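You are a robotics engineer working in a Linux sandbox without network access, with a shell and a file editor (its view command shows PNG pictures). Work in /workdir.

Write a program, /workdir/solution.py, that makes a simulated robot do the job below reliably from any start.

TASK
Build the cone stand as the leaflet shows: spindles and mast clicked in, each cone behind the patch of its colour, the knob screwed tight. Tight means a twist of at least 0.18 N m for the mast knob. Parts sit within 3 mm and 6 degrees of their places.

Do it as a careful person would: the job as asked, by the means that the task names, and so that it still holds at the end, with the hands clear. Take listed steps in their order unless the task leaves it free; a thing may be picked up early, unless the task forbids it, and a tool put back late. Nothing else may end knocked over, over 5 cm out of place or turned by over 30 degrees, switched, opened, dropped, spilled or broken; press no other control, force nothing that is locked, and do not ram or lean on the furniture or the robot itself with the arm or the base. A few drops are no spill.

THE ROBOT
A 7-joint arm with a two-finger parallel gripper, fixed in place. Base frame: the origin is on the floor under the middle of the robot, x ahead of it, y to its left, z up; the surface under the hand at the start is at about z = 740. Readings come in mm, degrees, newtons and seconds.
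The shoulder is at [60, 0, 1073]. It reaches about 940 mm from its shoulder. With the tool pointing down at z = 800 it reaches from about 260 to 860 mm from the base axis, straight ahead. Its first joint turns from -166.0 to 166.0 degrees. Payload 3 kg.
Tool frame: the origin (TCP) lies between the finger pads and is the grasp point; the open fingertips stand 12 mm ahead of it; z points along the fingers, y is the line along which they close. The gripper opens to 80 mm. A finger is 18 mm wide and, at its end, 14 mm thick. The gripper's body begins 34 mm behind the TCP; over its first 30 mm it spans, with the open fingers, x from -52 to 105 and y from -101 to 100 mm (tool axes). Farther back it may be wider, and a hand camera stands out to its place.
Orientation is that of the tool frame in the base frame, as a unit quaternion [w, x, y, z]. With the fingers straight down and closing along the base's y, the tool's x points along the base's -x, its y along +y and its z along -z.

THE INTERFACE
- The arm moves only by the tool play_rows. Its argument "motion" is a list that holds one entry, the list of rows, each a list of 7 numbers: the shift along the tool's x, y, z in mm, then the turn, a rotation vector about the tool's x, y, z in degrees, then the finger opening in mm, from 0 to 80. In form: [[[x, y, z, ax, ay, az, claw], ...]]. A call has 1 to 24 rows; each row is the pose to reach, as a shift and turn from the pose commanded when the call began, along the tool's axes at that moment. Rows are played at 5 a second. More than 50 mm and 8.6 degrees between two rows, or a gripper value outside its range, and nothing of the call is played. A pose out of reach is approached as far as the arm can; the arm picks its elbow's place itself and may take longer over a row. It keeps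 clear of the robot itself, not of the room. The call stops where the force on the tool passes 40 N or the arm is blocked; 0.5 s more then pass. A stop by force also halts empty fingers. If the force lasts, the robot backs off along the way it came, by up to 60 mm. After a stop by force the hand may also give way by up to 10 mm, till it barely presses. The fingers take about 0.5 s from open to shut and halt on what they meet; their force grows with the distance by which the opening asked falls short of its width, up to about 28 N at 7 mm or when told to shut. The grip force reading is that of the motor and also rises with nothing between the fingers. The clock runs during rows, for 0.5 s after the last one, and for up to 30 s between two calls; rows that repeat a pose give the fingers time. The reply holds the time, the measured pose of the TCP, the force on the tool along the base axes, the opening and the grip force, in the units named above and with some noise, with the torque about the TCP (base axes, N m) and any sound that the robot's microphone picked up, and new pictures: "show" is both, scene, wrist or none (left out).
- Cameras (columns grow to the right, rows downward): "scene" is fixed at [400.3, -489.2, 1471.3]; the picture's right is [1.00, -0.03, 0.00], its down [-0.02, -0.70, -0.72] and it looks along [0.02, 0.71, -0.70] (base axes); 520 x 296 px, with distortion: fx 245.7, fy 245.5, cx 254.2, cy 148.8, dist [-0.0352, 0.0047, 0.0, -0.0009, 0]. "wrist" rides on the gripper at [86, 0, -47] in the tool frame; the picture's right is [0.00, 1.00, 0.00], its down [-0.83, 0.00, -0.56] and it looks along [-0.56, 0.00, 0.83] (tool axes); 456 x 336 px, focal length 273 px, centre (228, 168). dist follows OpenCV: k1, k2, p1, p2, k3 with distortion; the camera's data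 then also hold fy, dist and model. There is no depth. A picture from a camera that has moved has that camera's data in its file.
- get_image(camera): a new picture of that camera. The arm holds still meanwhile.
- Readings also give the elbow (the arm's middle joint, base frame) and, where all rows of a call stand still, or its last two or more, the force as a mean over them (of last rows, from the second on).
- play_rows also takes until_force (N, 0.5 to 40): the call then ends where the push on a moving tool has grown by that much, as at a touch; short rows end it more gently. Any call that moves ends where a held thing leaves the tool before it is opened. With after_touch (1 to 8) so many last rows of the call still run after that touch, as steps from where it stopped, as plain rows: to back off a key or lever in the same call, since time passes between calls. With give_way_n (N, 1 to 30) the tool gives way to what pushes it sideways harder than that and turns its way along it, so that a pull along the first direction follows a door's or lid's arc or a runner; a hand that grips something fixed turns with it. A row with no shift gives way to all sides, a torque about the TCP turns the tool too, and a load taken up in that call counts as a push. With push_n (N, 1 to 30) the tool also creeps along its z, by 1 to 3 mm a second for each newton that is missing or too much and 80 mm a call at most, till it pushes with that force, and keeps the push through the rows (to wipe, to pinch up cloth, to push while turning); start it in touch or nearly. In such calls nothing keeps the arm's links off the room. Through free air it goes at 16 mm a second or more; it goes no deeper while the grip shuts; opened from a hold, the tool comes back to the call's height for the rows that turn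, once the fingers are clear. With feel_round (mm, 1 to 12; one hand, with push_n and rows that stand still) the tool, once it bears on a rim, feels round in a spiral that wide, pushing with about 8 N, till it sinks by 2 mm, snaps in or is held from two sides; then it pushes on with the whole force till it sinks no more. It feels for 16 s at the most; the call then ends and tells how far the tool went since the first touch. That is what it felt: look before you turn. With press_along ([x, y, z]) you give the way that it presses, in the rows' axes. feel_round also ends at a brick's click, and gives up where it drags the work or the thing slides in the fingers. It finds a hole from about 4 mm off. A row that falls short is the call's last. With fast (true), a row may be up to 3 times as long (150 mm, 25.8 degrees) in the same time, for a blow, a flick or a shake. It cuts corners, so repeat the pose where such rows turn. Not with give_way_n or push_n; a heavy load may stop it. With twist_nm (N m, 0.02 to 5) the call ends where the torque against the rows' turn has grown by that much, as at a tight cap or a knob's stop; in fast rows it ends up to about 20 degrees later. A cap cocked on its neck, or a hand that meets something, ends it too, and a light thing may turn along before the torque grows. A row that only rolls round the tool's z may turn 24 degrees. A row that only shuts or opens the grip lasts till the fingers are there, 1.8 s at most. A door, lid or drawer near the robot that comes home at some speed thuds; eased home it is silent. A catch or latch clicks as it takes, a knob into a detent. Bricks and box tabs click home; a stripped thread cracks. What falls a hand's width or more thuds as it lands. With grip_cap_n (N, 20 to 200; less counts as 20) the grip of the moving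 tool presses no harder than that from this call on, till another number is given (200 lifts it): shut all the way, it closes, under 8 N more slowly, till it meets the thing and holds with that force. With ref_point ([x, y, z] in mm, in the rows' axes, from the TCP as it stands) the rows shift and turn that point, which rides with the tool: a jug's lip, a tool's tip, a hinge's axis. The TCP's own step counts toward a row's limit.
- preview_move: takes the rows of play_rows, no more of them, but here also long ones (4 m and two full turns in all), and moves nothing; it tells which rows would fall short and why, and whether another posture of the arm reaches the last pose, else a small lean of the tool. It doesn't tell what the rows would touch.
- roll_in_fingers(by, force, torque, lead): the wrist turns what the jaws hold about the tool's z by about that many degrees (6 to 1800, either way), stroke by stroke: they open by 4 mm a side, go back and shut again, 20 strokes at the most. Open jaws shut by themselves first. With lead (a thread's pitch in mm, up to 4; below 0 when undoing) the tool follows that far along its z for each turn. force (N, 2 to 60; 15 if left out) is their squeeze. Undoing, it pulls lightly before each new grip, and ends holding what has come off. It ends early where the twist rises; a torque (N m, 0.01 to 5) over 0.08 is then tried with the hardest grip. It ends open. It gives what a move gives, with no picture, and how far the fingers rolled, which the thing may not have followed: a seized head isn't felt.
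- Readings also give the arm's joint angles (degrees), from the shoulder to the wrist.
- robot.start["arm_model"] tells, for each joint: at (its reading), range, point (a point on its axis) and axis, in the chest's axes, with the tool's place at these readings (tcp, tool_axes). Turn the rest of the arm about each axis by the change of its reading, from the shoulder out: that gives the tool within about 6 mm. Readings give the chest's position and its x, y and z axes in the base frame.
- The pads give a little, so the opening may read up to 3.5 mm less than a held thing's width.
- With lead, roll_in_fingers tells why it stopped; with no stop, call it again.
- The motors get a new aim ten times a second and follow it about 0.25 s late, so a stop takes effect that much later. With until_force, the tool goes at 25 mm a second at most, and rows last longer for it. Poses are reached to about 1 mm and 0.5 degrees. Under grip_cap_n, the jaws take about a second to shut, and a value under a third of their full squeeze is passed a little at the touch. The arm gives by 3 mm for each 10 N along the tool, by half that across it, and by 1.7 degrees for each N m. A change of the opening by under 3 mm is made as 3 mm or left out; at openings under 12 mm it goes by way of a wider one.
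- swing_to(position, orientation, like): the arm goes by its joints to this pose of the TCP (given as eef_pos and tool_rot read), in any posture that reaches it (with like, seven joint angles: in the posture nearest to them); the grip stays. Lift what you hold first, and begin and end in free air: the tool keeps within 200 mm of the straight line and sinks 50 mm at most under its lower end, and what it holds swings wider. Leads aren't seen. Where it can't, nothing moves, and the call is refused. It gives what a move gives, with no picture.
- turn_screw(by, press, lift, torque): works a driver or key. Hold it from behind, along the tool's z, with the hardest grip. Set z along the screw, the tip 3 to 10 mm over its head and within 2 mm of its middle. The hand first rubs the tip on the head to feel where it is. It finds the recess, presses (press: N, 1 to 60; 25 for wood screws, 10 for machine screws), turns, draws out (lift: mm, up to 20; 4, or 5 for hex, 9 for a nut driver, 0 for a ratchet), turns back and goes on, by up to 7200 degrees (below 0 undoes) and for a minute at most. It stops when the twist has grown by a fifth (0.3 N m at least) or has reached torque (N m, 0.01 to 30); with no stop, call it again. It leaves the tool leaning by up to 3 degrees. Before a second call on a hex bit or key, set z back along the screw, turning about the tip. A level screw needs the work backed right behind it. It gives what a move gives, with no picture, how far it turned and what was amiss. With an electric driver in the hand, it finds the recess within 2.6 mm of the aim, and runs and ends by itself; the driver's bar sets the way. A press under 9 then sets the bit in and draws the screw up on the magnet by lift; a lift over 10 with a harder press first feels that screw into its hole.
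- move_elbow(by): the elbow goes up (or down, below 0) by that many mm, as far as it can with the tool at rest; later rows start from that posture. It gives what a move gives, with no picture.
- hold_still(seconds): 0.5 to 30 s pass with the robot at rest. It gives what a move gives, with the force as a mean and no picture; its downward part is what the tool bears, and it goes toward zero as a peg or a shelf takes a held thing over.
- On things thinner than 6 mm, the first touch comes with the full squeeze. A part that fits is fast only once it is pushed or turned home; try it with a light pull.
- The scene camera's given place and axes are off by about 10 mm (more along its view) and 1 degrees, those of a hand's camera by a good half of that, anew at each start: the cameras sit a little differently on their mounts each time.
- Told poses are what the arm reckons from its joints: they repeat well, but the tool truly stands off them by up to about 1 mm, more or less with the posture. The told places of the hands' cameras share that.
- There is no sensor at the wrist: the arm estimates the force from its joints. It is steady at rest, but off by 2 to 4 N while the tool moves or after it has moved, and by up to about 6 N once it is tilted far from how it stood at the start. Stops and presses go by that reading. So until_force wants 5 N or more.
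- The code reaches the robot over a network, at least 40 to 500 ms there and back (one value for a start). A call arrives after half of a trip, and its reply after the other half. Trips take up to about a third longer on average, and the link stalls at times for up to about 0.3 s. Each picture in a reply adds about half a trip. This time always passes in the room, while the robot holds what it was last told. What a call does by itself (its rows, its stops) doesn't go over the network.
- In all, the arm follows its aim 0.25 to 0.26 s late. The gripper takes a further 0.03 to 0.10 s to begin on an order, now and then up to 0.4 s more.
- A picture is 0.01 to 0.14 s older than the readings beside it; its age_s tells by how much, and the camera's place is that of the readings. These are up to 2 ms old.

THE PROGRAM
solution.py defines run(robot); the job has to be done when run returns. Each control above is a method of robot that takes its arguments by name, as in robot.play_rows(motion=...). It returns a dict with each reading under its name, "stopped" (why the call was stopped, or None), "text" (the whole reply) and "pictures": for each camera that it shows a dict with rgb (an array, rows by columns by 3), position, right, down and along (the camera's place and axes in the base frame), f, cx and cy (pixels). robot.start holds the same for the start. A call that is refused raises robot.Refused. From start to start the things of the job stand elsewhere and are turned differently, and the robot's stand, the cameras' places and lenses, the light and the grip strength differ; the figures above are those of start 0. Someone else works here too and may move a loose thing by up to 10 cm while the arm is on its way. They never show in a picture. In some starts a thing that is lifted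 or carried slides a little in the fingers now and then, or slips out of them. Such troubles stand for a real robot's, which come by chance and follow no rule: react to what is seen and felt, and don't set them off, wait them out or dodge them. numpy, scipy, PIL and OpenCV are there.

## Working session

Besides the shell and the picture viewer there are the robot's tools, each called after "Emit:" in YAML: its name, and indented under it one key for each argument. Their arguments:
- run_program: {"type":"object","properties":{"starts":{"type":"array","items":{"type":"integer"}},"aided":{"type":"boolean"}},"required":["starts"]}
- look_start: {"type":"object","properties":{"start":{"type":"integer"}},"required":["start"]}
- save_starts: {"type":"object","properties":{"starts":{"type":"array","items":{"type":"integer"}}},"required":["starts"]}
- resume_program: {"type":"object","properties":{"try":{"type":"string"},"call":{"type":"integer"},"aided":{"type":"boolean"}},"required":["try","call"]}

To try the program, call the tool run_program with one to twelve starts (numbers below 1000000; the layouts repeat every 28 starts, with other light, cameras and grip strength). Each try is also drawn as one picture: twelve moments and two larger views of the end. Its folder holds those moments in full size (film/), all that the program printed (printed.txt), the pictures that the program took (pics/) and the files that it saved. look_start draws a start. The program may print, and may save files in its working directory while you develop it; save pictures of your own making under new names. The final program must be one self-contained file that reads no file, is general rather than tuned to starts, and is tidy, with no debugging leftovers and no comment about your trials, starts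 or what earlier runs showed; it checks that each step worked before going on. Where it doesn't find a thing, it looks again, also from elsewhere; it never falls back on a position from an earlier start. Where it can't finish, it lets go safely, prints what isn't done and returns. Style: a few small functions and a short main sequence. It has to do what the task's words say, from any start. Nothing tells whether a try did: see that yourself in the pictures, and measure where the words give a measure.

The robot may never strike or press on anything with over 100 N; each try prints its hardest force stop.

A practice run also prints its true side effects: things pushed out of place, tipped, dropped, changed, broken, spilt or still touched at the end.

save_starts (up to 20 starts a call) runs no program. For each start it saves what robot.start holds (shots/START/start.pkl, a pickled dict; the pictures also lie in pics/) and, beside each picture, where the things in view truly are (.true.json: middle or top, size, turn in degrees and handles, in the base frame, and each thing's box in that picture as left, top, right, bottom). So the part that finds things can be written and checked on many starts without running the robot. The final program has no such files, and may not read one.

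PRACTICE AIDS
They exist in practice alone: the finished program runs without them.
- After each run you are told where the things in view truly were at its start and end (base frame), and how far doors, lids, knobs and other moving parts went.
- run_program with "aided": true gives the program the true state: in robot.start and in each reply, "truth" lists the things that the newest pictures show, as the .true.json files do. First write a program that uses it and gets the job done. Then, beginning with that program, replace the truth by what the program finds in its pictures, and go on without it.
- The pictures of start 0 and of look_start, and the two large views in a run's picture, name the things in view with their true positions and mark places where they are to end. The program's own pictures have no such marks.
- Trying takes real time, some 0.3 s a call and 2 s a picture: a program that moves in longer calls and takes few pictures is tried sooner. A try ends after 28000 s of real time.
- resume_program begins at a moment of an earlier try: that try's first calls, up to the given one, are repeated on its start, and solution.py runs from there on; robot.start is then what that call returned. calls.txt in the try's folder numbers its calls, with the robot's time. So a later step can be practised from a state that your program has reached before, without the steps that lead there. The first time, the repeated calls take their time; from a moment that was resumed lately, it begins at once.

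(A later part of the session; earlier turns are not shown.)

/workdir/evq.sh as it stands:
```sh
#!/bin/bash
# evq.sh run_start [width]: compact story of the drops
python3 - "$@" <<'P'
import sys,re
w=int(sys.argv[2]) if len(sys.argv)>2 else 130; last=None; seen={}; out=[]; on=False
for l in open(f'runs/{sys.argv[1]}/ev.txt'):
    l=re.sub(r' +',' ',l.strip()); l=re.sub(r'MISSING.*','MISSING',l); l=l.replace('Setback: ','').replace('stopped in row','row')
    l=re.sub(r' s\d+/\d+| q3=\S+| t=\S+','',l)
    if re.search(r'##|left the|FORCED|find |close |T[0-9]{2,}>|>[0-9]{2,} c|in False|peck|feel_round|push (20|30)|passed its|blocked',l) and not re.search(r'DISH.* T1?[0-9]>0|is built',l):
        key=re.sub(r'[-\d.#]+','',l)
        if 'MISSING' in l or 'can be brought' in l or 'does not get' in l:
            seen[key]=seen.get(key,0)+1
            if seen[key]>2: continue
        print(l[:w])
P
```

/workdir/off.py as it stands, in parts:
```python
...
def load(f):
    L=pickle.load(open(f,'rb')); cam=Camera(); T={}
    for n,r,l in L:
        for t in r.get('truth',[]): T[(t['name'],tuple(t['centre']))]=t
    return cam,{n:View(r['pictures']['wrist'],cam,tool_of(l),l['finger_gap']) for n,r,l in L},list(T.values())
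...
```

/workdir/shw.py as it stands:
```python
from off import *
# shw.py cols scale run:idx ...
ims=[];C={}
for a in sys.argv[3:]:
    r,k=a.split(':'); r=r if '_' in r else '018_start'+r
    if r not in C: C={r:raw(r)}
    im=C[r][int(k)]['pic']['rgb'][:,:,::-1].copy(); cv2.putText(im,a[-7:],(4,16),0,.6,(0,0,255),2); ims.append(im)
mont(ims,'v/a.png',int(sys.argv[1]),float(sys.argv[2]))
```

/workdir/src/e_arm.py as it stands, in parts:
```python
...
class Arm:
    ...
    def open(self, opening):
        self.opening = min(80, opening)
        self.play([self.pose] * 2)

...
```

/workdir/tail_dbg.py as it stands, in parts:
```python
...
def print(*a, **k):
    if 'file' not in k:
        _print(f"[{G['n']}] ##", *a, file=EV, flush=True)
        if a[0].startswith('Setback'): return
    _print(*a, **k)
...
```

```bash
cd /workdir && for s in 0 5 16 1 6; do echo "== $s"; ./evq.sh 020_start$s 115; done
```

```text
== 0
[212] FORCED DROP [492.7 328.5 807.6]
[213] ## the dish is not where it was.
[224] find dish #43 ['[467.3 335.4 753.2] T0 true[ 0.7 -0.4 -1.2] T0', '[359. 251. 752.7] T15 true[ 1. -0. -1.7] T1
[235] close dish #47 q0.86 [359.2 251.2 752.3] T15
[296] FORCED DROP [433.3 336.5 818.4]
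[297] ## the holder is not where it was.
[310] find holder #58 ['[391.1 321.1 766.3] T0 true[-0.1 -0.1 -1.3] T0']
[335] push 8 {'feel_round': 3} [ -1.2 -0.9 -58.5] F after [1.1, 0.5, 0.9] clicked False
[479] FORCED DROP [840.3 73.1 913.8]
[480] ## the cone is not where it was.
[493] find cone #81 ['[869.2 30.8 798.8] T0 true[ 0.8 0.2 -0.8] T0']
[557] FORCED DROP [847.4 152.7 949.4]
[558] ## the mast is not where it was.
[571] find mast #92 [] MISSING
[606] find mast #104 [] MISSING
[641] find mast #116 ['[873.6 120.2 840.3] T3 true[ 0.4 -0.2 -0.3] T4']
[653] close mast #120 q0.80 [873.1 120.3 840.6] T4
[726] FORCED DROP [786.9 79. 828.2]
[727] ## the guide bar is not where it was.
[738] find guide bar #134 ['[796.6 40.4 754.8] T0 true[ 0.4 -0.4 -0.8] T0']
[775] FORCED DROP [736.9 9. 813. ]
[776] ## the knob is not where it was.
[788] find knob #142 ['[712. -20.7 758.6] T0 true[ 1. -0.3 -0.6] T0']
== 5
[232] FORCED DROP [423.9 281.2 805.1]
[233] ## the dish is not where it was.
[246] find dish #46 ['[417.1 285.3 753. ] T0 true[-0.1 -0.3 -1. ] T0']
[311] FORCED DROP [640.9 301.1 817.8]
[312] ## the holder is not where it was.
[324] find holder #57 ['[558.7 268.8 753.2] T96 true[-0.7 0.2 -1.2] T95']
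[335] close holder #61 q0.79 [558.6 268.7 753.2] T96
[382] HOLDER at[558.6 268.7 753.2] T96>0 c12.1 lean11/85 r565/-79>559/111 d18 tw0
== 16
[95] FORCED DROP [470. 450.9 923.1]
[96] ## the spindle is not where it was.
[108] find spindle #30 ['[432.6 438.4 753.3] T92 true[ 1.4 1.6 -1.3] T90']
[120] close spindle #34 q0.62 [427.3 444.7 753.2] T90
[153] FORCED DROP [370.1 564.7 862.4]
[154] ## the spindle is not where it was.
[165] find spindle #42 ['[257.4 754.6 745.2] T90 ', '[137.1 823.2 741.5] T90 ']
[176] close spindle #46 q0.72 [256.5 754.2 745.3] T90
[190] close spindle #50 q0.51 [141.5 823.3 743.8] T89
[190] find spindle #50 ['[426. 448.1 771.8] T1 ']
[201] close spindle #54 q0.33 [426.5 447.9 775.8] T1
[201] find spindle #54 ['[433.4 440.1 753.1] T90 true[ 0.6 -0.1 -1.1] T90']
[212] close spindle #58 q0.74 [433.4 440.1 753. ] T90
[212] SPINDLE at[256.5 754.2 745.3] T90>0 c10.4 lean15/75 r762/-52>483/109 d0 tw0
[244] peck (0, 1) 19.5
[250] peck (0, -1) 19.8
[256] peck (1, 0) 19.7
[262] peck (-1, 0) 19.9
[265] peck (1, 1) 19.6
[271] peck (1, -1) 19.7
[276] peck (-1, -1) 19.9
[282] peck (-1, 1) 19.8
[288] peck (0, 2) 3.9
[291] SPINDLE at[433.4 440.1 753. ] T90>0 c14.5 lean5/85 r581/-100>431/-93 d0 tw0
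[444] FORCED DROP [396.1 491.3 839.2]
[445] ## the holder is not where it was.
[457] find holder #87 ['[365.3 492.4 766.8] T0 true[ 0.7 0.6 -1.8] T0']
[503] HOLDER at[387.2 320.7 753.8] T96>0 c14.8 lean26/70 r458/-94>486/-70 d45 tw0
[553] HOLDER at[443.6 384.6 753.7] T96>0 c15.3 lean26/70 r544/-83>430/71 d45 tw0
[557] ## the holder is not where it was.
[570] find holder #106 ['[485.7 415.6 753.7] T96 true[ 0.3 0.4 -1.7] T95']
[580] close holder #110 q0.88 [485.6 415.5 753.8] T96
[580] HOLDER at[485.6 415.5 753.8] T96>96 c15.9 lean4/4 r597/-69>537/-45 d0 tw0
[606] HOLDER at[397.5 412.7 762.5] T96>0 c12.6 lean16/80 r538/135>431/-94 d15 tw0
[721] FORCED DROP [592.8 129.9 873.6]
[722] ## the cone is not where it was.
[733] find cone #136 ['[605.7 205.3 762.5] T92 true[ 0.3 -0.3 -1.5] T95']
[743] close cone #140 q0.63 [605.6 205.3 763.5] T95
[763] PUSH ASIDE ## [649. 244.8 757.1] [641. 227.5 757.1] [637.8 22.6 757.1 -17.4 4.5 14.3]
[779] find cone #147 ['[603.3 201.4 763.5] T95 true[-0.3 -0.4 -2.5] T95']
[790] close cone #151 q0.65 [603. 201.4 763.5] T95
[790] CONE at[603. 201.4 763.5] T95>95 c20.5 lean0/0 r561/127>609/173 d0 tw0
[817] CONE at[696. 77.4 771.5] T95>0 c13.9 lean35/60 r611/173>487/-55 d6 tw0
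[901] FORCED DROP [817.9 63.4 808.3]
[902] ## the guide bar is not where it was.
[915] find guide bar #170 ['[837.1 36.7 755.3] T0 true[-0.1 -0.7 -1.3] T0']
[958] FORCED DROP [603.7 89.5 813.3]
[959] ## the knob is not where it was.
[970] find knob #178 ['[612.5 56.4 759.1] T0 true[ 0.5 -0.4 -1.1] T0']
== 1
[133] FORCED DROP [544.7 384.2 863.4]
[134] ## the spindle is not where it was.
[146] find spindle #34 ['[550.2 362.2 745.2] T90 true[ 78.8 -62.2 48.8] T0']
[157] close spindle #38 q0.70 [550.2 362.8 745.3] T90
[157] SPINDLE at[550.2 362.8 745.3] T90>0 c12.0 lean35/55 r621/66>507/46 d0 tw0
[191] peck (0, 1) 1.7
[213] FORCED DROP [601.5 410.3 827.6]
[214] ## the dish is not where it was.
[228] find dish #47 ['[570.6 429. 745.6] T0 true[ 0.4 -1. -1.6] T0']
[448] FORCED DROP [721.1 236. 915.2]
[449] ## the cone is not where it was.
[460] find cone #76 ['[732.7 200.4 799.4] T1 true[ 0.3 -0.4 -1.4] T1']
[577] FORCED DROP [681.1 239.9 968.9]
[578] ## the mast is not where it was.
[589] find mast #93 [] MISSING
[623] find mast #105 [] MISSING
[659] ## no mast can be brought to its place.
[673] find mast #121 ['[316.7 -18.6 833.5] T0 ']
[684] close mast #125 q0.17 [313.3 -17.9 833.5] T0
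[717] find mast #137 ['[-42.5 223.8 749.3] T89 ']
[731] close mast #141 q0.26 [-48.2 227.4 755.3] T90
[770] ## no mast can be brought to its place.
[912] find mast #197 ['[392. 3. 837.1] T3 ']
[924] close mast #201 q0.03 [394.6 5.5 841.5] T0
[1051] find mast #241 ['[280.5 266.4 744.9] T89 ']
[1061] close mast #245 q0.41 [255.2 289.9 737.7] T90
[1074] find mast #249 ['[-15.3 74.1 747.7] T90 ']
[1081] ## the arm does not get there.
[1096] MAST at[-15.3 74.1 747.7] T90>0 c14.4 lean15/75 r88/92>598/126 d0 tw0
[1104] ## the arm does not get there.
[1104] ## GAVE UP [('mast', 0)]
[1106] ## Stopped: too many setbacks. Not done: mast, guide bar, knob
== 6
[121] FORCED DROP [542.6 522.7 881.6]
[122] ## the spindle is not where it was.
[136] find spindle #31 ['[562.3 516.2 743.6] T91 true[-0.3 -0.2 0.4] T90']
[148] close spindle #35 q0.67 [562.7 514.6 742.9] T88
[172] SPINDLE at[562.7 514.6 742.9] T92>90 c14.1 lean3/5 r719/78>709/183 d0 tw0
[207] find spindle #45 ['[416.5 614.3 752.6] T90 true[-0.5 -0.3 -0.6] T90']
[219] close spindle #49 q0.62 [416.9 614.6 752.5] T90
[219] SPINDLE at[416.9 614.6 752.5] T90>0 c9.5 lean15/75 r683/4>631/116 d0 tw0
[329] push 8 {'feel_round': 3} [ -0.1 2.2 -48.3] F after [1.4, -1.2, 3.3] clicked False
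[366] FORCED DROP [406.5 665.9 819.4]
[367] ## the holder is not where it was.
[378] find holder #70 ['[374.2 683.1 766.1] T0 true[-1.2 -0.1 -1.1] T0']
[585] FORCED DROP [835.2 307. 968.3]
[586] ## the mast is not where it was.
[599] find mast #99 [] MISSING
[635] find mast #111 ['[779.1 382.3 751.3] T94 ']
[646] close mast #115 q0.84 [779.9 382. 751.3] T94
[646] ## no mast can be brought to its place.
[659] find mast #119 ['[780.2 382.1 751. ] T93 ']
[669] close mast #123 q0.82 [779.6 382.3 750.7] T94
[669] ## no mast can be brought to its place.
[684] find mast #127 ['[780.4 382.2 750.8] T93 ']
[694] close mast #131 q0.78 [796.5 373.8 752.7] T86
[708] find mast #135 [] MISSING
[799] find mast #163 ['[427.9 103.5 832.8] T0 ']
[811] close mast #167 q0.05 [428.3 107.8 832.9] T0
[846] find mast #179 ['[779.7 381.3 751.9] T94 ']
[857] close mast #183 q0.78 [797. 373.6 752.5] T86
[1026] ## GAVE UP [('mast', 0)]
[1028] ## Stopped: too many setbacks. Not done: mast, guide bar, knob
```

```bash
cd /workdir && for s in 2 9 12; do echo "== $s"; ./evq.sh 020_start$s 110 | grep -v "^.* peck"; done
```

```text
== 2
[75] FORCED DROP [590. 484.4 861.4]
[76] ## the spindle is not where it was.
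[88] find spindle #25 ['[603.7 482. 744.8] T90 true[-0.7 1. -0.8] T90']
[98] close spindle #29 q0.69 [603.8 481.8 744.7] T90
[128] row 5: the held thing left the tool; the commande [528.8, 515.0, 862.5] F [-1.1, -0.3, 0.3] gap 0.0
[128] ## the spindle is not where it was.
[140] find spindle #37 ['[551.4 562.6 744.8] T90 true[-0.4 0.4 -0.8] T90']
[151] close spindle #41 q0.67 [551.2 562.7 744.6] T90
[162] FORCED DROP [639.9 403.5 861.2]
[163] ## the spindle is not where it was.
[175] find spindle #46 ['[653.1 393.8 744.8] T90 true[-49.1 88.2 -0.8] T90']
[188] close spindle #50 q0.68 [653.5 393. 744.7] T90
[188] SPINDLE at[653.5 393. 744.7] T90>0 c10.5 lean5/85 r722/111>753/118 d0 tw0
[296] ## the spindle does not stay put in the hand.
[314] SPINDLE at[652.9 394.1 744.5] T90>0 c10.2 lean10/80 r722/112>752/118 d0 tw0
[317] ## the spindle is not where it was.
[330] find spindle #87 ['[710. 468.7 744.8] T90 true[-106. 13.3 -0.8] T90']
[341] close spindle #91 q0.82 [710.1 468.6 744.8] T90
[341] SPINDLE at[604.6 481.7 744.6] T90>0 c10.6 lean5/85 r741/120>753/118 d0 tw0
[461] ## the spindle does not stay put in the hand.
[480] SPINDLE at[604.4 481.3 744.6] T90>0 c10.3 lean10/80 r741/120>752/118 d0 tw0
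[512] SPINDLE at[551.2 562.8 744.6] T90>0 c12.4 lean5/85 r734/-64>669/122 d0 tw0
[616] row 20: the held thing left the tool; the command thud [740.9, 223.4, 1080.2] F [-0.6, 1.5, -1.5] gap 0.
[616] ## the spindle is not where it was.
[630] find spindle #152 ['[645.6 163.3 758.8] T90 true[ 0.4 -0.3 -0.8] T90']
[641] close spindle #156 q0.76 [645. 162.3 758.9] T90
[641] SPINDLE at[645. 162.3 758.9] T90>90 c17.5 lean0/0 r618/41>559/159 d0 tw0
[674] find spindle #163 ['[157.6 394.9 744.8] T90 ']
[688] close spindle #167 q0.56 [145.1 403.6 741.2] T90
[688] SPINDLE at[710.2 468.9 744.8] T90>90 c11.7 lean20/20 r802/-33>484/-28 d0 tw40
[719] find spindle #174 ['[ 97.3 453.5 744.8] T89 ']
[729] close spindle #178 q0.47 [ 81.5 467.1 740.9] T90
[729] find spindle #178 ['[240.3 353.9 748. ] T90 ']
[740] close spindle #182 q0.64 [254.5 340. 748.7] T90
[740] ## GAVE UP [('spindle', -48), ('spindle', -118)]
[843] push 8 {'feel_round': 3} [ -1.8 -1. -58.4] F after [-0.5, 0.5, 0.1] clicked False
[922] FORCED DROP [779.5 203.8 969.3]
[923] ## the mast is not where it was.
[934] find mast #205 [] MISSING
[969] find mast #217 [] MISSING
[1004] ## no mast can be brought to its place.
[1021] find mast #233 ['[288.5 -5.8 833.1] T0 ']
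[1032] close mast #237 q0.08 [294.4 -9.6 833.1] T0
[1065] find mast #249 ['[799.8 280.1 843.7] T1 true[-65.8 -26.1 -66.7] T112']
[1078] close mast #253 q0.29 [798.3 281.4 847.1] T0
[1114] ## no mast can be brought to its place.
[1249] find mast #309 ['[388.3 -64.5 850.5] T0 ']
[1260] close mast #313 q0.02 [394.2 -65.1 852.7] T1
[1438] find mast #369 ['[834.9 269.3 844.4] T2 ']
[1451] close mast #373 q0.18 [837.4 270.4 841.1] T0
[1575] ## GAVE UP [('mast', 0)]
[1577] ## Stopped: too many setbacks. Not done: spindle, spindle, mast, guide bar, knob
== 9
[123] FORCED DROP [498.6 525.3 861. ]
[124] ## the spindle is not where it was.
[135] find spindle #31 ['[565.7 563.6 745. ] T90 true[ 2.3 -0.6 -1. ] T90']
[146] close spindle #35 q0.69 [566.4 563.4 745. ] T90
[171] ## no spindle can be brought to its place.
[183] find spindle #42 [] MISSING
[221] find spindle #54 ['[566.2 563.6 745. ] T90 ']
[232] close spindle #58 q0.69 [567. 562.7 744.9] T90
[232] ## no spindle can be brought to its place.
[246] find spindle #62 ['[566.1 563.6 745. ] T90 true[ 1.9 -0.6 -1. ] T90']
[260] close spindle #66 q0.67 [566.3 563.3 744.8] T90
[273] find spindle #70 [] MISSING
[346] find spindle #94 ['[277.3 270.7 745. ] T90 ']
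[356] close spindle #98 q0.49 [267.3 280.4 742. ] T90
[356] find spindle #98 ['[219.9 389.8 748.2] T90 ']
[367] close spindle #102 q0.63 [226.3 383.5 748.4] T90
[367] PUSH ASIDE ## [268.1 341.8 763. ] [212.1 397.6 763. ] [400.2 58.7 763. -13.6 -0. -0. ]
[384] find spindle #106 ['[316.4 242.9 741.2] T90 ']
[397] close spindle #110 q0.50 [322.1 237.4 741.2] T90
[397] find spindle #110 ['[236.6 373.2 748.2] T89 ']
[407] close spindle #114 q0.61 [221.2 388.5 749. ] T90
[407] PUSH ASIDE ## [263.1 346.9 763. ] [207. 402.5 763. ] [401.9 59.7 763. 45.6 0. -0. ]
[423] find spindle #118 ['[223.2 386.8 747.9] T91 ']
[433] close spindle #122 q0.59 [233.6 376.2 748.2] T90
[433] PUSH ASIDE ## [249.8 393.9 763. ] [225.9 369.8 763. ] [437.2 64.3 763. 40.9 0. -0. ]
[450] find spindle #126 ['[228.3 381.4 748.3] T90 ']
[461] close spindle #130 q0.64 [222.2 387.4 748.8] T90
[461] PUSH ASIDE ## [264.1 345.8 763. ] [208.1 401.5 763. ] [401.5 59.5 763. 45.7 0. -0. ]
[479] find spindle #134 ['[221.7 387.9 748.7] T90 ']
[489] close spindle #138 q0.62 [231.9 377.9 748.3] T90
[489] ## GAVE UP [('spindle', -118)]
[520] ## the dish is not where it was.
[531] find dish #146 ['[316.1 377.5 753.5] T0 true[ 0.9 0.5 -1.5] T0']
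[566] find spindle #158 ['[ 54.5 492.2 742.3] T90 ']
[579] close spindle #162 q0.46 [ 42.7 504.3 741. ] T90
[648] FORCED DROP [488. 460.9 808. ]
[649] ## the dish is not where it was.
[660] find spindle #182 ['[331. 259.8 781. ] T0 ']
[660] find dish #182 ['[469.8 474.9 753.4] T0 true[ 1.2 0.1 -1.4] T0']
[673] close spindle #186 q0.23 [326.6 255. 776.5] T4
[673] find spindle #186 ['[284.3 325.1 750. ] T92 ']
[684] close spindle #190 q0.64 [286.8 323.1 748.6] T90
[790] FORCED DROP [763.9 34. 874. ]
[791] ## the cone is not where it was.
[803] find cone #207 ['[758.7 3.5 799. ] T0 true[ 0.3 -1.5 -1. ] T0']
[879] row 4: the held thing left the tool; the commande [660.5, 257.8, 942.6] F [-3.4, 2.5, 2.0] gap 0.0
[891] ## the cone is not where it was.
[903] find cone #223 ['[730. 185.2 765.9] T87 true[-0. -1.2 0.1] T89']
[914] close cone #227 q0.63 [729.7 185. 768.1] T88
[914] ## no cone can be brought to its place.
[930] find cone #231 [] MISSING
[969] find cone #243 ['[729.4 185.3 766.9] T88 true[ 0.6 -1.3 -0.9] T89']
[978] close cone #247 q0.62 [729.5 185.3 767.4] T88
[978] ## no cone can be brought to its place.
[992] find cone #251 [] MISSING
[1328] ## GAVE UP [('cone', -48)]
[1367] FORCED DROP [818.7 50.3 847.7]
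[1368] ## the guide bar is not where it was.
[1380] find guide bar #367 ['[829.4 -1. 755. ] T0 true[ 0.6 -1. -1. ] T0']
[1428] FORCED DROP [698.1 40.7 813. ]
[1429] ## the knob is not where it was.
[1441] find knob #375 ['[693.3 0.2 758.9] T0 ']
== 12
[229] FORCED DROP [451.4 217.9 827.4]
[230] ## the dish is not where it was.
[242] find dish #44 [] MISSING
[280] find dish #56 ['[112.1 301.5 752.9] T0 ']
[283] ## the dish is not where it was.
[295] find dish #61 [] MISSING
[391] ## no dish can be brought to its place.
[474] ## no dish can be brought to its place.
[835] ## GAVE UP [('dish', -118)]
[871] ## the holder is not where it was.
[883] find holder #236 ['[461.1 361.8 766.1] T0 true[-1.1 0.2 -1.1] T0', '[351.7 357.4 761.1] T96 true[-1.7 0.
[893] close holder #240 q0.84 [351.5 357.9 761. ] T96
[994] FORCED DROP [629.5 47.6 874.6]
[995] ## the cone is not where it was.
[1007] find cone #257 ['[716.6 23.8 771.4] T92 true[ 1.4 1.2 -2.4] T95']
[1007] find cone #257 ['[783.4 42.8 798.7] T0 true[-0.4 2.2 -0.7] T0']
[1019] close cone #261 q0.63 [718.1 23. 769.6] T92
[1019] ## no cone can be brought to its place.
[1033] find cone #265 [] MISSING
[1068] find cone #277 ['[718.6 22.7 770.6] T95 true[-0.6 2.3 -1.6] T95']
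[1078] close cone #281 q0.61 [718.4 22.8 770.8] T95
[1078] PUSH ASIDE ## [773.6 -25.4 765.3] [720. 9.5 765.3] [714.1 -2. 765.3 -91. 45. -0.8]
[1094] find cone #285 ['[675.1 61.5 765.6] T89 true[-0.1 1.5 -0.6] T89']
[1106] close cone #289 q0.64 [675.3 61.3 766.6] T88
[1106] CONE at[675.3 61.3 766.6] T88>0 c18.2 lean2/90 r637/129>522/-55 d21 tw0
[1162] FORCED DROP [ 574.9 137.6 1030.9]
[1176] ## the mast is not where it was.
[1189] find mast #307 [] MISSING
[1223] find mast #319 ['[601.5 131.4 846.8] T0 ']
[1233] close mast #323 q0.85 [601.6 131.2 846.8] T0
[1299] FORCED DROP [670.2 -69.8 812.6]
[1300] ## the knob is not where it was.
[1313] find knob #334 ['[675.4 -87.6 758.4] T0 ']
```

```bash
cd /workdir && for s in 13 15 27; do echo "== $s"; ./evq.sh 020_start$s 110 | grep -v "^.* peck"; done
```

```text
== 13
[126] FORCED DROP [472. 471.3 860.6]
[127] ## the spindle is not where it was.
[139] find spindle #31 [] MISSING
[174] find spindle #43 ['[406.6 492.4 754.2] T89 true[ 2.4 0.6 -2.2] T90']
[185] close spindle #47 q0.53 [406.9 494.8 752.6] T90
[185] find spindle #47 [] MISSING
[221] find spindle #59 ['[ 95.3 382.5 742.1] T90 ']
[232] close spindle #63 q0.56 [ 88.5 389. 741.4] T90
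[256] PUSH ASIDE ## [ 72.9 374.9 754.5] [ 86.4 388.3 754.5] [375.1 88. 754.5 46.9 0. -0. ]
[273] find spindle #70 ['[ 2.8 474.5 741.8] T89 ']
[283] close spindle #74 q0.50 [ 12.2 465.2 741.1] T90
[283] find spindle #74 ['[ 7.1 546.1 741.9] T90 ']
[292] close spindle #78 q0.63 [ 5. 544.1 741.3] T90
[292] PUSH ASIDE ## [ 46.1 585. 754.5] [ 32.6 571.6 754.5] [585.2 91.4 754.5 43.5 0. -0. ]
[310] find spindle #82 ['[113. 656.1 776.5] T3 ']
[320] close spindle #86 q0.25 [113.3 654.4 780.5] T0
[320] find spindle #86 ['[433. 483.6 779.3] T1 true[-24. 9.4 -27.3] T90']
[333] close spindle #90 q0.27 [435.1 484.3 780.5] T0
[333] find spindle #90 ['[207.7 746.4 742.1] T90 ']
[344] close spindle #94 q0.56 [222.2 761.2 742.2] T92
[344] SPINDLE at[222.2 761.2 742.2] T88>0 c14.0 lean18/70 r755/-34>601/108 d0 tw0
[355] ## the spindle is not where it was.
[367] find spindle #99 ['[ 82.9 921.3 744.5] T90 ']
[378] close spindle #103 q0.39 [ 92.5 939.5 738.7] T91
[378] find spindle #103 ['[407.8 494.1 752.5] T90 true[ 1.2 -1.1 -0.5] T90']
[392] close spindle #107 q0.52 [407. 495.8 752.6] T90
[392] find spindle #107 ['[529.1 430.7 788.5] T0 ']
[402] close spindle #111 q0.34 [530.8 429.3 787.9] T2
[435] find spindle #123 ['[134.7 342.8 741.8] T90 ']
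[445] close spindle #127 q0.50 [124.4 353.2 742. ] T90
[481] ## no spindle can be brought to its place.
[496] find spindle #143 ['[ 729. -247.1 744.4] T88 ']
[508] close spindle #147 q0.58 [ 719.2 -241.9 740.6] T89
[508] find spindle #147 ['[ 728.6 -188.7 747.5] T91 ']
[520] close spindle #151 q0.68 [ 718.2 -178.6 748.5] T90
[520] PUSH ASIDE ## [ 730.2 -165.2 762.5] [ 706.2 -189.2 762.5] [690.3 -13.8 762.5 58.7 0. -0. ]
[535] find spindle #155 ['[ 738.5 -198. 744.6] T90 ']
[545] close spindle #159 q0.65 [ 723.4 -183.6 748.3] T90
[545] PUSH ASIDE ## [ 735.5 -170.2 762.5] [ 711.4 -194.2 762.5] [696.6 -14.1 762.5 59.1 0. -0. ]
[561] find spindle #163 ['[ 743.9 -204. 747.9] T93 ']
[571] close spindle #167 q0.65 [ 734. -194.5 748. ] T90
[571] PUSH ASIDE ## [ 734.7 -169.8 762.5] [ 710.7 -193.8 762.5] [695.8 -14.1 762.5 59.2 0. -0. ]
[587] find spindle #171 ['[ 715.7 -175. 744.6] T90 ']
[598] close spindle #175 q0.62 [ 700.2 -160.7 748.7] T90
[598] find spindle #175 ['[ 739.9 -200.4 748.3] T90 ']
[609] close spindle #179 q0.62 [ 730.5 -190.8 748.6] T90
[609] find spindle #179 ['[633.9 -93.7 747.3] T90 ']
[621] close spindle #183 q0.65 [ 648.8 -109.3 748.2] T91
[621] ## GAVE UP [('spindle', -118)]
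[840] FORCED DROP [705.8 71.9 874.5]
[841] ## the cone is not where it was.
[852] find cone #212 ['[653.1 102.4 762.8] T95 true[-0.1 0.6 -1.8] T95']
[852] find spindle #212 ['[647.2 192.6 770.4] T0 true[56.8 19.4 23.6] T0']
[864] close cone #216 q0.64 [653.2 102. 762.8] T95
[876] close spindle #220 q0.36 [647.5 193.4 771.6] T1
[912] find spindle #232 ['[268.6 212.9 744.5] T90 ']
[921] close spindle #236 q0.51 [254.9 223. 742.6] T90
[921] find spindle #236 ['[ 96. 249.1 748.4] T89 ']
[934] close spindle #240 q0.20 [ 82.1 252.9 752.5] T90
[970] CONE at[653.2 102. 762.8] T95>0 c13.8 lean45/50 r585/144>659/31 d0 tw20
[1002] ## the arm does not get there.
[1010] ## the arm does not get there.
[1050] ## GAVE UP [('cone', -48)]
[1121] ## GAVE UP [('mast', 0)]
[1129] ## Stopped: too many setbacks. Not done: spindle, cone, mast, guide bar, knob
== 15
[94] FORCED DROP [553.6 390. 923. ]
[95] ## the spindle is not where it was.
[106] find spindle #28 [] MISSING
[138] find spindle #40 ['[250.2 721.6 741.9] T91 ']
[150] close spindle #44 q0.56 [261.3 731.5 742.9] T91
[160] FORCED DROP [536.8 422. 862.6]
[161] ## the spindle is not where it was.
[173] find spindle #49 ['[577.4 462.1 745.2] T90 true[ 0.6 -0.1 -1.2] T90']
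[184] close spindle #53 q0.57 [577.3 462.3 745.1] T90
[208] SPINDLE at[261.3 731.5 742.9] T89>0 c11.8 lean4/85 r734/-31>565/-81 d0 tw0
[215] ## the spindle is not where it was.
[229] find spindle #61 [] MISSING
[266] find spindle #73 ['[ 901.2 -423.6 741.6] T90 ']
[278] close spindle #77 q0.45 [ 903.1 -426.8 752.2] T92
[317] SPINDLE at[577.3 462.3 745.1] T90>90 c14.7 lean0/0 r685/50>425/21 d0 tw0
[347] find spindle #96 ['[573.5 409.3 748.9] T84 true[1.5 0.7 1.1] T99']
[357] close spindle #100 q0.54 [575.7 408.8 748.4] T80
[357] find spindle #100 ['[127.8 352.3 745.2] T90 ']
[368] close spindle #104 q0.56 [113.7 364.4 742.4] T90
[368] SPINDLE at[395.2 284.9 752.5] T90>0 c9.7 lean10/80 r414/21>558/111 d0 tw0
[399] SPINDLE at[113.7 364.4 742.4] T90>90 c12.6 lean0/0 r368/53>437/5 d0 tw0
[409] ## the spindle is not where it was.
[422] find spindle #113 ['[ 63.2 24.4 745.2] T90 ']
[434] close spindle #117 q0.50 [ 62.9 10.1 745.2] T90
[434] find spindle #117 ['[250.3 305.3 746.2] T90 ']
[445] close spindle #121 q0.50 [252. 304.1 745.2] T90
[523] ## no spindle can be brought to its place.
[538] find spindle #149 ['[ 693.8 -212.4 744.1] T88 ']
[549] close spindle #153 q0.58 [ 701.9 -224.3 741.3] T89
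[549] find spindle #153 ['[ 675.5 -152.6 748.4] T90 ']
[562] close spindle #157 q0.56 [ 677.3 -154.2 748.7] T90
[562] PUSH ASIDE ## [ 721.8 -192.9 763.2] [ 662.2 -141.1 763.2] [689.3 -16.2 763.2 65.2 0. -0. ]
[580] find spindle #161 ['[ 685.2 -160.5 745.3] T90 ']
[592] close spindle #165 q0.56 [ 700.6 -174.2 748.5] T89
[592] PUSH ASIDE ## [ 745. -213.1 762.2] [ 662.9 -141.3 762.2] [717.4 -17.3 762.2 66.1 13.7 -6.1]
[609] find spindle #169 ['[ 685.2 -161. 748.4] T90 ']
[620] close spindle #173 q0.57 [ 687.4 -163. 748.7] T90
[620] ## GAVE UP [('spindle', 118)]
[730] ## the holder is not where it was.
[742] find holder #190 ['[500.4 392.1 766.8] T0 true[-0.4 -0.1 -1.8] T0']
[823] FORCED DROP [720.2 51.8 874.9]
[824] ## the cone is not where it was.
[837] find cone #204 ['[693. 55.7 783. ] T64 true[-0. 0.3 -2. ] T63']
[848] close cone #208 q0.71 [693.2 55.6 782.8] T64
[869] ## no cone can be brought to its place.
[881] find cone #215 [] MISSING
[914] find cone #227 [] MISSING
[948] ## no cone can be brought to its place.
[1131] find cone #295 ['[693.2 55.9 782. ] T63 true[-0.2 0.1 -1. ] T63']
[1141] close cone #299 q0.71 [693.1 55.8 782.7] T64
[1154] find cone #303 ['[693.1 55.7 782.1] T64 true[-0.1 0.3 -1.1] T63']
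[1165] close cone #307 q0.71 [693.1 55.8 782.6] T64
[1341] ## GAVE UP [('cone', -48)]
[1356] FORCED DROP [773.5 68. 969.2]
[1357] ## the mast is not where it was.
[1372] find mast #368 ['[741.1 124.3 761.5] T90 ']
[1382] close mast #372 q0.85 [741.5 124. 761.3] T90
[1382] MAST at[741.5 124. 761.3] T90>90 c23.2 lean0/0 r743/131>511/105 d6 tw0
[1410] find mast #379 ['[435.4 325.9 755.3] T90 ']
[1421] close mast #383 q0.79 [434.1 327.3 755.2] T90
[1421] MAST at[434.1 327.3 755.2] T90>0 c12.3 lean10/80 r495/88>596/-56 d0 tw0
== 27
[76] FORCED DROP [600.4 387.2 920.5]
[77] ## the spindle is not where it was.
[90] find spindle #26 ['[571.5 372.5 754.8] T89 ']
[90] find holder #26 [] MISSING
[100] close spindle #30 q0.58 [574.2 370.4 752.2] T90
[139] find holder #42 ['[560.6 362.1 760.3] T168 true[0.4 0.9 4.7] T0']
[149] close holder #46 q0.49 [562.1 362.4 755.9] T166
[149] find holder #46 ['[ 41.9 575.8 771.6] T88 ']
[161] close holder #50 q0.25 [ 43.4 577.2 775.6] T101
[161] find holder #50 [] MISSING
[262] row 5: the held thing left the tool; the commande [570.8, 388.9, 862.4] F [0.6, -0.8, -0.6] gap 0.0
[262] ## the spindle is not where it was.
[274] find spindle #73 [] MISSING
[309] find holder #85 ['[104.4 561.3 776.1] T127 ']
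[309] find spindle #85 ['[393.1 217.8 788.2] T0 ']
[321] close holder #89 q0.34 [105.7 556.8 771.2] T104
[333] close spindle #93 q0.33 [393.3 217.8 788.2] T0
[333] find spindle #93 ['[596.1 392.8 751.9] T90 true[-0.1 0.2 0.1] T90']
[343] close spindle #97 q0.60 [593.9 394.5 744.3] T90
[343] find spindle #97 ['[596.3 393.1 752. ] T90 true[-0.3 -0.1 0. ] T90']
[354] close spindle #101 q0.66 [594.4 395.2 746.6] T90
[390] find spindle #113 ['[592.8 390.4 752.6] T90 true[ 3.2 2.6 -0.6] T90']
[400] close spindle #117 q0.66 [595.1 388.6 752.2] T90
[400] SPINDLE at[572. 373.1 752.2] T90>90 c8.4 lean0/0 r628/-40>599/60 d0 tw40
[407] ## the spindle is not where it was.
[421] find holder #122 ['[561.5 358.7 765.8] T0 true[-0.5 0.3 -0.8] T0']
[421] find spindle #122 ['[575. 368.8 787.7] T1 true[ 21. 24.2 -35.7] T90']
[431] close spindle #126 q0.48 [575. 368.5 788.2] T0
[431] find spindle #126 ['[596.5 359.3 780.2] T0 true[ -0.5 33.7 -28.2] T90']
[441] close spindle #130 q0.43 [593.5 357. 780.2] T0
[441] find spindle #130 ['[391. 161.8 744.2] T90 ']
[451] close spindle #134 q0.51 [390.8 157.3 740.6] T90
[489] find spindle #146 ['[574.5 375.5 752. ] T90 true[21.5 17.5 -0. ] T90']
[499] close spindle #150 q0.56 [572.6 374.4 752.3] T90
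[499] PUSH ASIDE ## [635. 347.7 762.2] [567.2 412.8 762.2] [671.9 31.2 762.2 15. 0. -0. ]
[517] find spindle #154 ['[372.6 235.8 747.4] T89 ']
[527] close spindle #158 q0.65 [371.6 239.1 747.7] T90
[527] SPINDLE at[571.8 373.5 752.3] T90>0 c13.9 lean15/75 r629/-81>583/96 d0 tw0
[542] FORCED DROP [576.8 329. 827.1]
[543] ## the spindle is not where it was.
[556] find spindle #164 ['[532.7 452.8 749.1] T90 true[-0.7 1.2 2.9] T90']
[568] close spindle #168 q0.68 [533.4 451.5 744.2] T90
[568] find spindle #168 ['[600. 316.8 744. ] T90 ']
[580] close spindle #172 q0.60 [579.7 312.6 741.9] T94
[580] find spindle #172 ['[533.2 458.7 753.8] T93 true[-1.2 -4.7 -1.8] T90']
[590] close spindle #176 q0.66 [535.6 455.7 754. ] T91
[590] SPINDLE at[535.6 455.7 754. ] T91>90 c19.0 lean1/0 r659/93>613/86 d0 tw0
[616] SPINDLE at[452.7 468.5 753.3] T90>90 c16.7 lean0/0 r611/83>612/116 d0 tw0
[643] find spindle #190 ['[283.9 201.9 744.2] T90 ']
[656] close spindle #194 q0.24 [288.3 209.8 744.2] T90
[656] find spindle #194 ['[474.1 448.5 752.1] T90 true[-0.1 0.5 -0.1] T90']
[666] close spindle #198 q0.63 [471.4 448.6 748.8] T92
[666] find spindle #198 ['[602. 314.4 749.6] T101 ']
[679] close spindle #202 q0.59 [591.5 311.4 750.8] T101
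[679] SPINDLE at[591.5 311.4 750.8] T79>0 c10.8 lean4/75 r590/-18>583/96 d0 tw0
[690] ## the spindle is not where it was.
[701] find spindle #207 ['[474.4 448.9 749.2] T90 true[-0.4 0.1 2.8] T90']
[712] close spindle #211 q0.61 [476.5 447.9 752.2] T90
[712] SPINDLE at[476.5 447.9 752.2] T90>0 c15.0 lean10/80 r625/120>586/81 d0 tw0
[739] ## GAVE UP [('spindle', -118)]
[780] FORCED DROP [485.5 247.2 806.8]
[781] ## the dish is not where it was.
[792] find dish #223 ['[440. 267.4 752.7] T0 true[-0. -0.4 -0.7] T0']
[851] FORCED DROP [535.9 284.1 817.4]
[852] ## the holder is not where it was.
[864] find holder #234 ['[511.6 306.7 765.8] T0 true[ 0.4 0.3 -0.8] T0']
[864] find spindle #234 ['[221.1 329.4 743.3] T92 ']
[875] close spindle #238 q0.63 [230.5 318.2 741.9] T90
[968] FORCED DROP [746. 10.9 952.6]
[969] ## the cone is not where it was.
[982] find cone #252 [] MISSING
[982] find cone #252 ['[737.5 -52.6 770.5] T95 true[ 0.5 -0.4 -1.5] T95']
[982] find knob #252 ['[ 758.6 -124. 758.1] T0 ']
[993] close cone #256 q0.67 [737.7 -52.8 770.5] T95
[1029] find cone #268 [] MISSING
[1084] CONE at[737.7 -52.8 770.5] T95>0 c12.0 lean5/90 r663/57>585/113 d0 tw0
[1095] row 22: the held thing left the tool; the command [718.8, -77.0, 813.1] F [-1.9, -1.5, -2.0] gap 0.0
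[1095] ## the cone is not where it was.
[1108] find cone #288 ['[735.6 -54. 770.6] T95 true[-0.6 0. -1.6] T95']
[1118] close cone #292 q0.68 [735.6 -54.2 770.4] T95
[1187] CONE at[735.6 -54.2 770.4] T95>0 c12.0 lean5/90 r659/51>585/113 d0 tw0
[1228] push 8 {'feel_round': 3} [ -3.4 0.4 -35.8] F after [-5.8, -2.4, 2.9] clicked False
[1242] ## no cone can be brought to its place.
[1324] ## no cone can be brought to its place.
[1680] ## GAVE UP [('cone', 118)]
[1694] FORCED DROP [886.6 95.7 947.7]
[1695] ## the mast is not where it was.
[1708] find mast #470 ['[831.3 169.5 751.1] T94 ']
[1720] close mast #474 q0.81 [844.1 154.4 752.3] T87
[1720] MAST at[844.1 154.4 752.3] T87>90 c22.4 lean3/0 r762/115>602/6 d0 tw0
[1755] MAST at[492.6 296.5 753.9] T90>0 c14.7 lean35/55 r462/188>595/103 d0 tw0
[1758] ## the mast lies the other way round.
[1774] MAST at[506.9 308.7 754. ] T90>0 c19.8 lean25/65 r606/6>595/103 d0 tw0
[1882] ## the knob is not where it was.
[1895] find knob #504 ['[ 759.4 -129.9 762.6] T90 ']
[1907] close knob #508 q0.64 [ 759. -130. 762.8] T90
[1907] KNOB at[ 759. -130. 762.8] T90>15 c16.7 lean20/56 r709/-77>732/-90 d6 tw0
[1913] row 8: the arm was blocked (forearm on something [760.8, -112.9, 800.5] F [-4.0, -0.4, 1.1] gap 40.8
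[1913] ## the knob is not where it was.
[1925] find knob #513 ['[ 758.8 -121.1 764.3] T87 ']
[1936] close knob #517 q0.85 [ 758.6 -121. 764.1] T89
[1936] KNOB at[ 758.6 -121. 764.1] T89>15 c13.9 lean29/46 r711/104>709/174 d0 tw0
[1948] row 19: the held thing left the tool; the command [760.0, -103.5, 810.7] F [-3.2, 1.5, 0.7] gap 0.0
[1948] ## the knob is not where it was.
[1963] find knob #523 ['[ 807.7 -120.8 750.1] T0 ']
[2002] ## the knob is not where it was.
[2014] find knob #534 ['[521.1 107.8 743.2] T1 ']
[2031] FORCED DROP [633.1 154.9 978.9]
[2046] ## the knob is not where it was.
[2061] find knob #544 ['[530.9 186.5 754.6] T90 ']
[2075] close knob #548 q0.68 [531.2 186.1 754.7] T90
[2075] KNOB at[531.2 186.1 754.7] T90>15 c18.1 lean40/35 r499/148>499/77 d9 tw0
[2098] row 7: the force on the tool passed its limit at [473.5, 285.6, 850.0] F [-3.6, 3.9, 3.3] gap 29.2
[2098] ## the arm has met something.
[2116] KNOB at[532.2 187.8 754.7] T90>15 c17.8 lean40/35 r500/148>499/78 d6 tw0
[2135] row 7: the force on the tool passed its limit at [476.4, 284.2, 852.5] F [-1.1, 2.7, 3.3] gap 28.6
[2135] ## the arm has met something.
[2158] KNOB at[532.2 186.6 757. ] T90>15 c17.1 lean40/35 r500/148>499/77 d9 tw0
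[2180] row 7: the force on the tool passed its limit at [474.8, 284.7, 848.8] F [-1.9, -0.2, 1.8] gap 28.6
[2180] ## the arm has met something.
[2180] ## GAVE UP [('knob', 0)]
[2191] ## Stopped: too many setbacks. Not done: spindle, cone, knob
```

```bash
cd /workdir
ls runs | tr '\n' ' '; du -sh runs; df -h . | tail -1; free -g | head -2
python3 - <<'E'
import pickle
L=pickle.load(open('/workdir/runs/020_start8/log.pkl','rb'))
print(L[30]['truth']); print(L[30].keys())
E
cat mont.py
```

```text
002_start1 004_start0 005_start1 006_start1 007_start1 008_start1 009_start1 010_start1 011_start14 011_start16 011_start17 011_start20 011_start22 011_start4 011_start7 011_start8 012_start0 012_start12 012_start14 012_start16 012_start17 012_start18 012_start2 012_start20 012_start22 012_start25 012_start7 012_start8 013_start1 013_start20 014_start1 014_start20 015_start10 015_start2 015_start3 015_start5 015_start6 015_start9 016_start1 017_start1 017_start14 017_start16 017_start2 017_start20 017_start7 017_start8 017_start9 018_start0 018_start10 018_start11 018_start12 018_start13 018_start15 018_start3 018_start4 018_start5 018_start6 019_start14 019_start17 019_start18 019_start19 019_start21 019_start22 019_start23 019_start24 019_start25 019_start26 019_start4 019_start7 020_start0 020_start1 020_start12 020_start13 020_start15 020_start16 020_start2 020_start27 020_start5 020_start6 020_start8 020_start9 5.7G	runs
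/dev/vda        252G  7.3G   74G   9% /
               total        used        free      shared  buff/cache   available
Mem:               3           0           3           0           0           3
[{'name': 'cone stand base', 'centre': [369.0, 584.0, 760.0], 'size': [304.0, 100.0, 40.0], 'yaw': 91.0, 'tilt': 0, 'foot_top_z': [740.0, 780.0]}, {'name': 'cone dish', 'centre': [-69.0, 437.0, 752.0], 'size': [56.0, 56.0, 9.0], 'yaw': -4.0, 'tilt': 2, 'foot_top_z': [747.0, 758.0]}, {'name': 'cone holder', 'centre': [-103.0, 677.0, 765.0], 'size': [29.0, 28.0, 35.0], 'yaw': 88.0, 'tilt': 0, 'foot_top_z': [748.0, 783.0]}, {'name': 'overlock cone', 'centre': [515.0, 644.0, 798.0], 'size': [52.0, 49.0, 100.0], 'yaw': 3.0, 'tilt': 0, 'foot_top_z': [748.0, 848.0]}, {'name': 'cone dish', 'centre': [25.0, 432.0, 752.0], 'size': [56.0, 56.0, 9.0], 'yaw': 151.0, 'tilt': 16, 'foot_top_z': [737.0, 767.0]}, {'name': 'cone holder', 'centre': [-9.0, 594.0, 765.0], 'size': [29.0, 28.0, 35.0], 'yaw': -123.0, 'tilt': 0, 'foot_top_z': [748.0, 783.0]}, {'name': 'overlock cone', 'centre': [521.0, 544.0, 798.0], 'size': [52.0, 49.0, 100.0], 'yaw': 3.0, 'tilt': 0, 'foot_top_z': [748.0, 848.0]}, {'name': 'cone dish', 'centre': [-97.0, 579.0, 752.0], 'size': [56.0, 56.0, 9.0], 'yaw': 12.0, 'tilt': 0, 'foot_top_z': [748.0, 757.0]}, {'name': 'cone holder', 'centre': [1.0, 544.0, 765.0], 'size': [29.0, 28.0, 35.0], 'yaw': -91.0, 'tilt': 0, 'foot_top_z': [748.0, 783.0]}, {'name': 'overlock cone', 'centre': [605.0, 648.0, 798.0], 'size': [52.0, 49.0, 100.0], 'yaw': 3.0, 'tilt': 0, 'foot_top_z': [748.0, 848.0]}, {'name': 'cone dish', 'centre': [150.0, 511.0, 744.0], 'size': [56.0, 56.0, 9.0], 'yaw': -100.0, 'tilt': 0, 'foot_top_z': [740.0, 749.0]}, {'name': 'cone holder', 'centre': [60.0, 582.0, 765.0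], 'size': [29.0, 28.0, 35.0], 'yaw': -152.0, 'tilt': 0, 'foot_top_z': [748.0, 783.0]}, {'name': 'overlock cone', 'centre': [610.0, 549.0, 798.0], 'size': [52.0, 49.0, 100.0], 'yaw': 3.0, 'tilt': 0, 'foot_top_z': [748.0, 848.0]}, {'name': 'thread guide bar', 'centre': [683.0, 597.0, 754.0], 'size': [260.0, 18.0, 12.0], 'yaw': 93.0, 'tilt': 0, 'foot_top_z': [748.0, 760.0]}, {'name': 'spindle', 'centre': [267.0, 719.0, 744.0], 'size': [8.0, 8.0, 80.0], 'yaw': 87.0, 'tilt': 90, 'foot_top_z': [739.0, 749.0]}, {'name': 'square mast', 'centre': [556.0, 719.0, 840.0], 'size': [12.0, 12.0, 185.0], 'yaw': 3.0, 'tilt': 0, 'foot_top_z': [748.0, 932.0]}]
dict_keys(['n', 'tag', 'pic', 'truth', 'tool', 'gap', 'error', 'white', 'joints', 'in_hand0', 'things', 'held', 'boards'])
import sys,cv2,numpy as np
def mont(files,out,cols=2,scale=2):
    ims=[cv2.imread(f) if isinstance(f,str) else f for f in files]
    ims=[cv2.resize(i,None,fx=scale,fy=scale,interpolation=cv2.INTER_CUBIC) for i in ims]
    h=max(i.shape[0] for i in ims);w=max(i.shape[1] for i in ims)
    rows=(len(ims)+cols-1)//cols
    M=np.zeros((rows*h,cols*w,3),np.uint8)
    for k,i in enumerate(ims):
        M[k//cols*h:k//cols*h+i.shape[0],k%cols*w:k%cols*w+i.shape[1]]=i
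    cv2.imwrite(out,M)
if __name__=='__main__':
    mont(sys.argv[4:],sys.argv[1],int(sys.argv[2]),float(sys.argv[3]))
```

```bash
cd /workdir && OMP_NUM_THREADS=1 python3 shw.py 4 1 020_start8:27 020_start8:28 020_start8:29 020_start8:30 020_start13:44 020_start13:45 020_start13:46 020_start13:47 020_start9:99 020_start9:100 020_start9:101 020_start9:102
```

```text
(no output)
```

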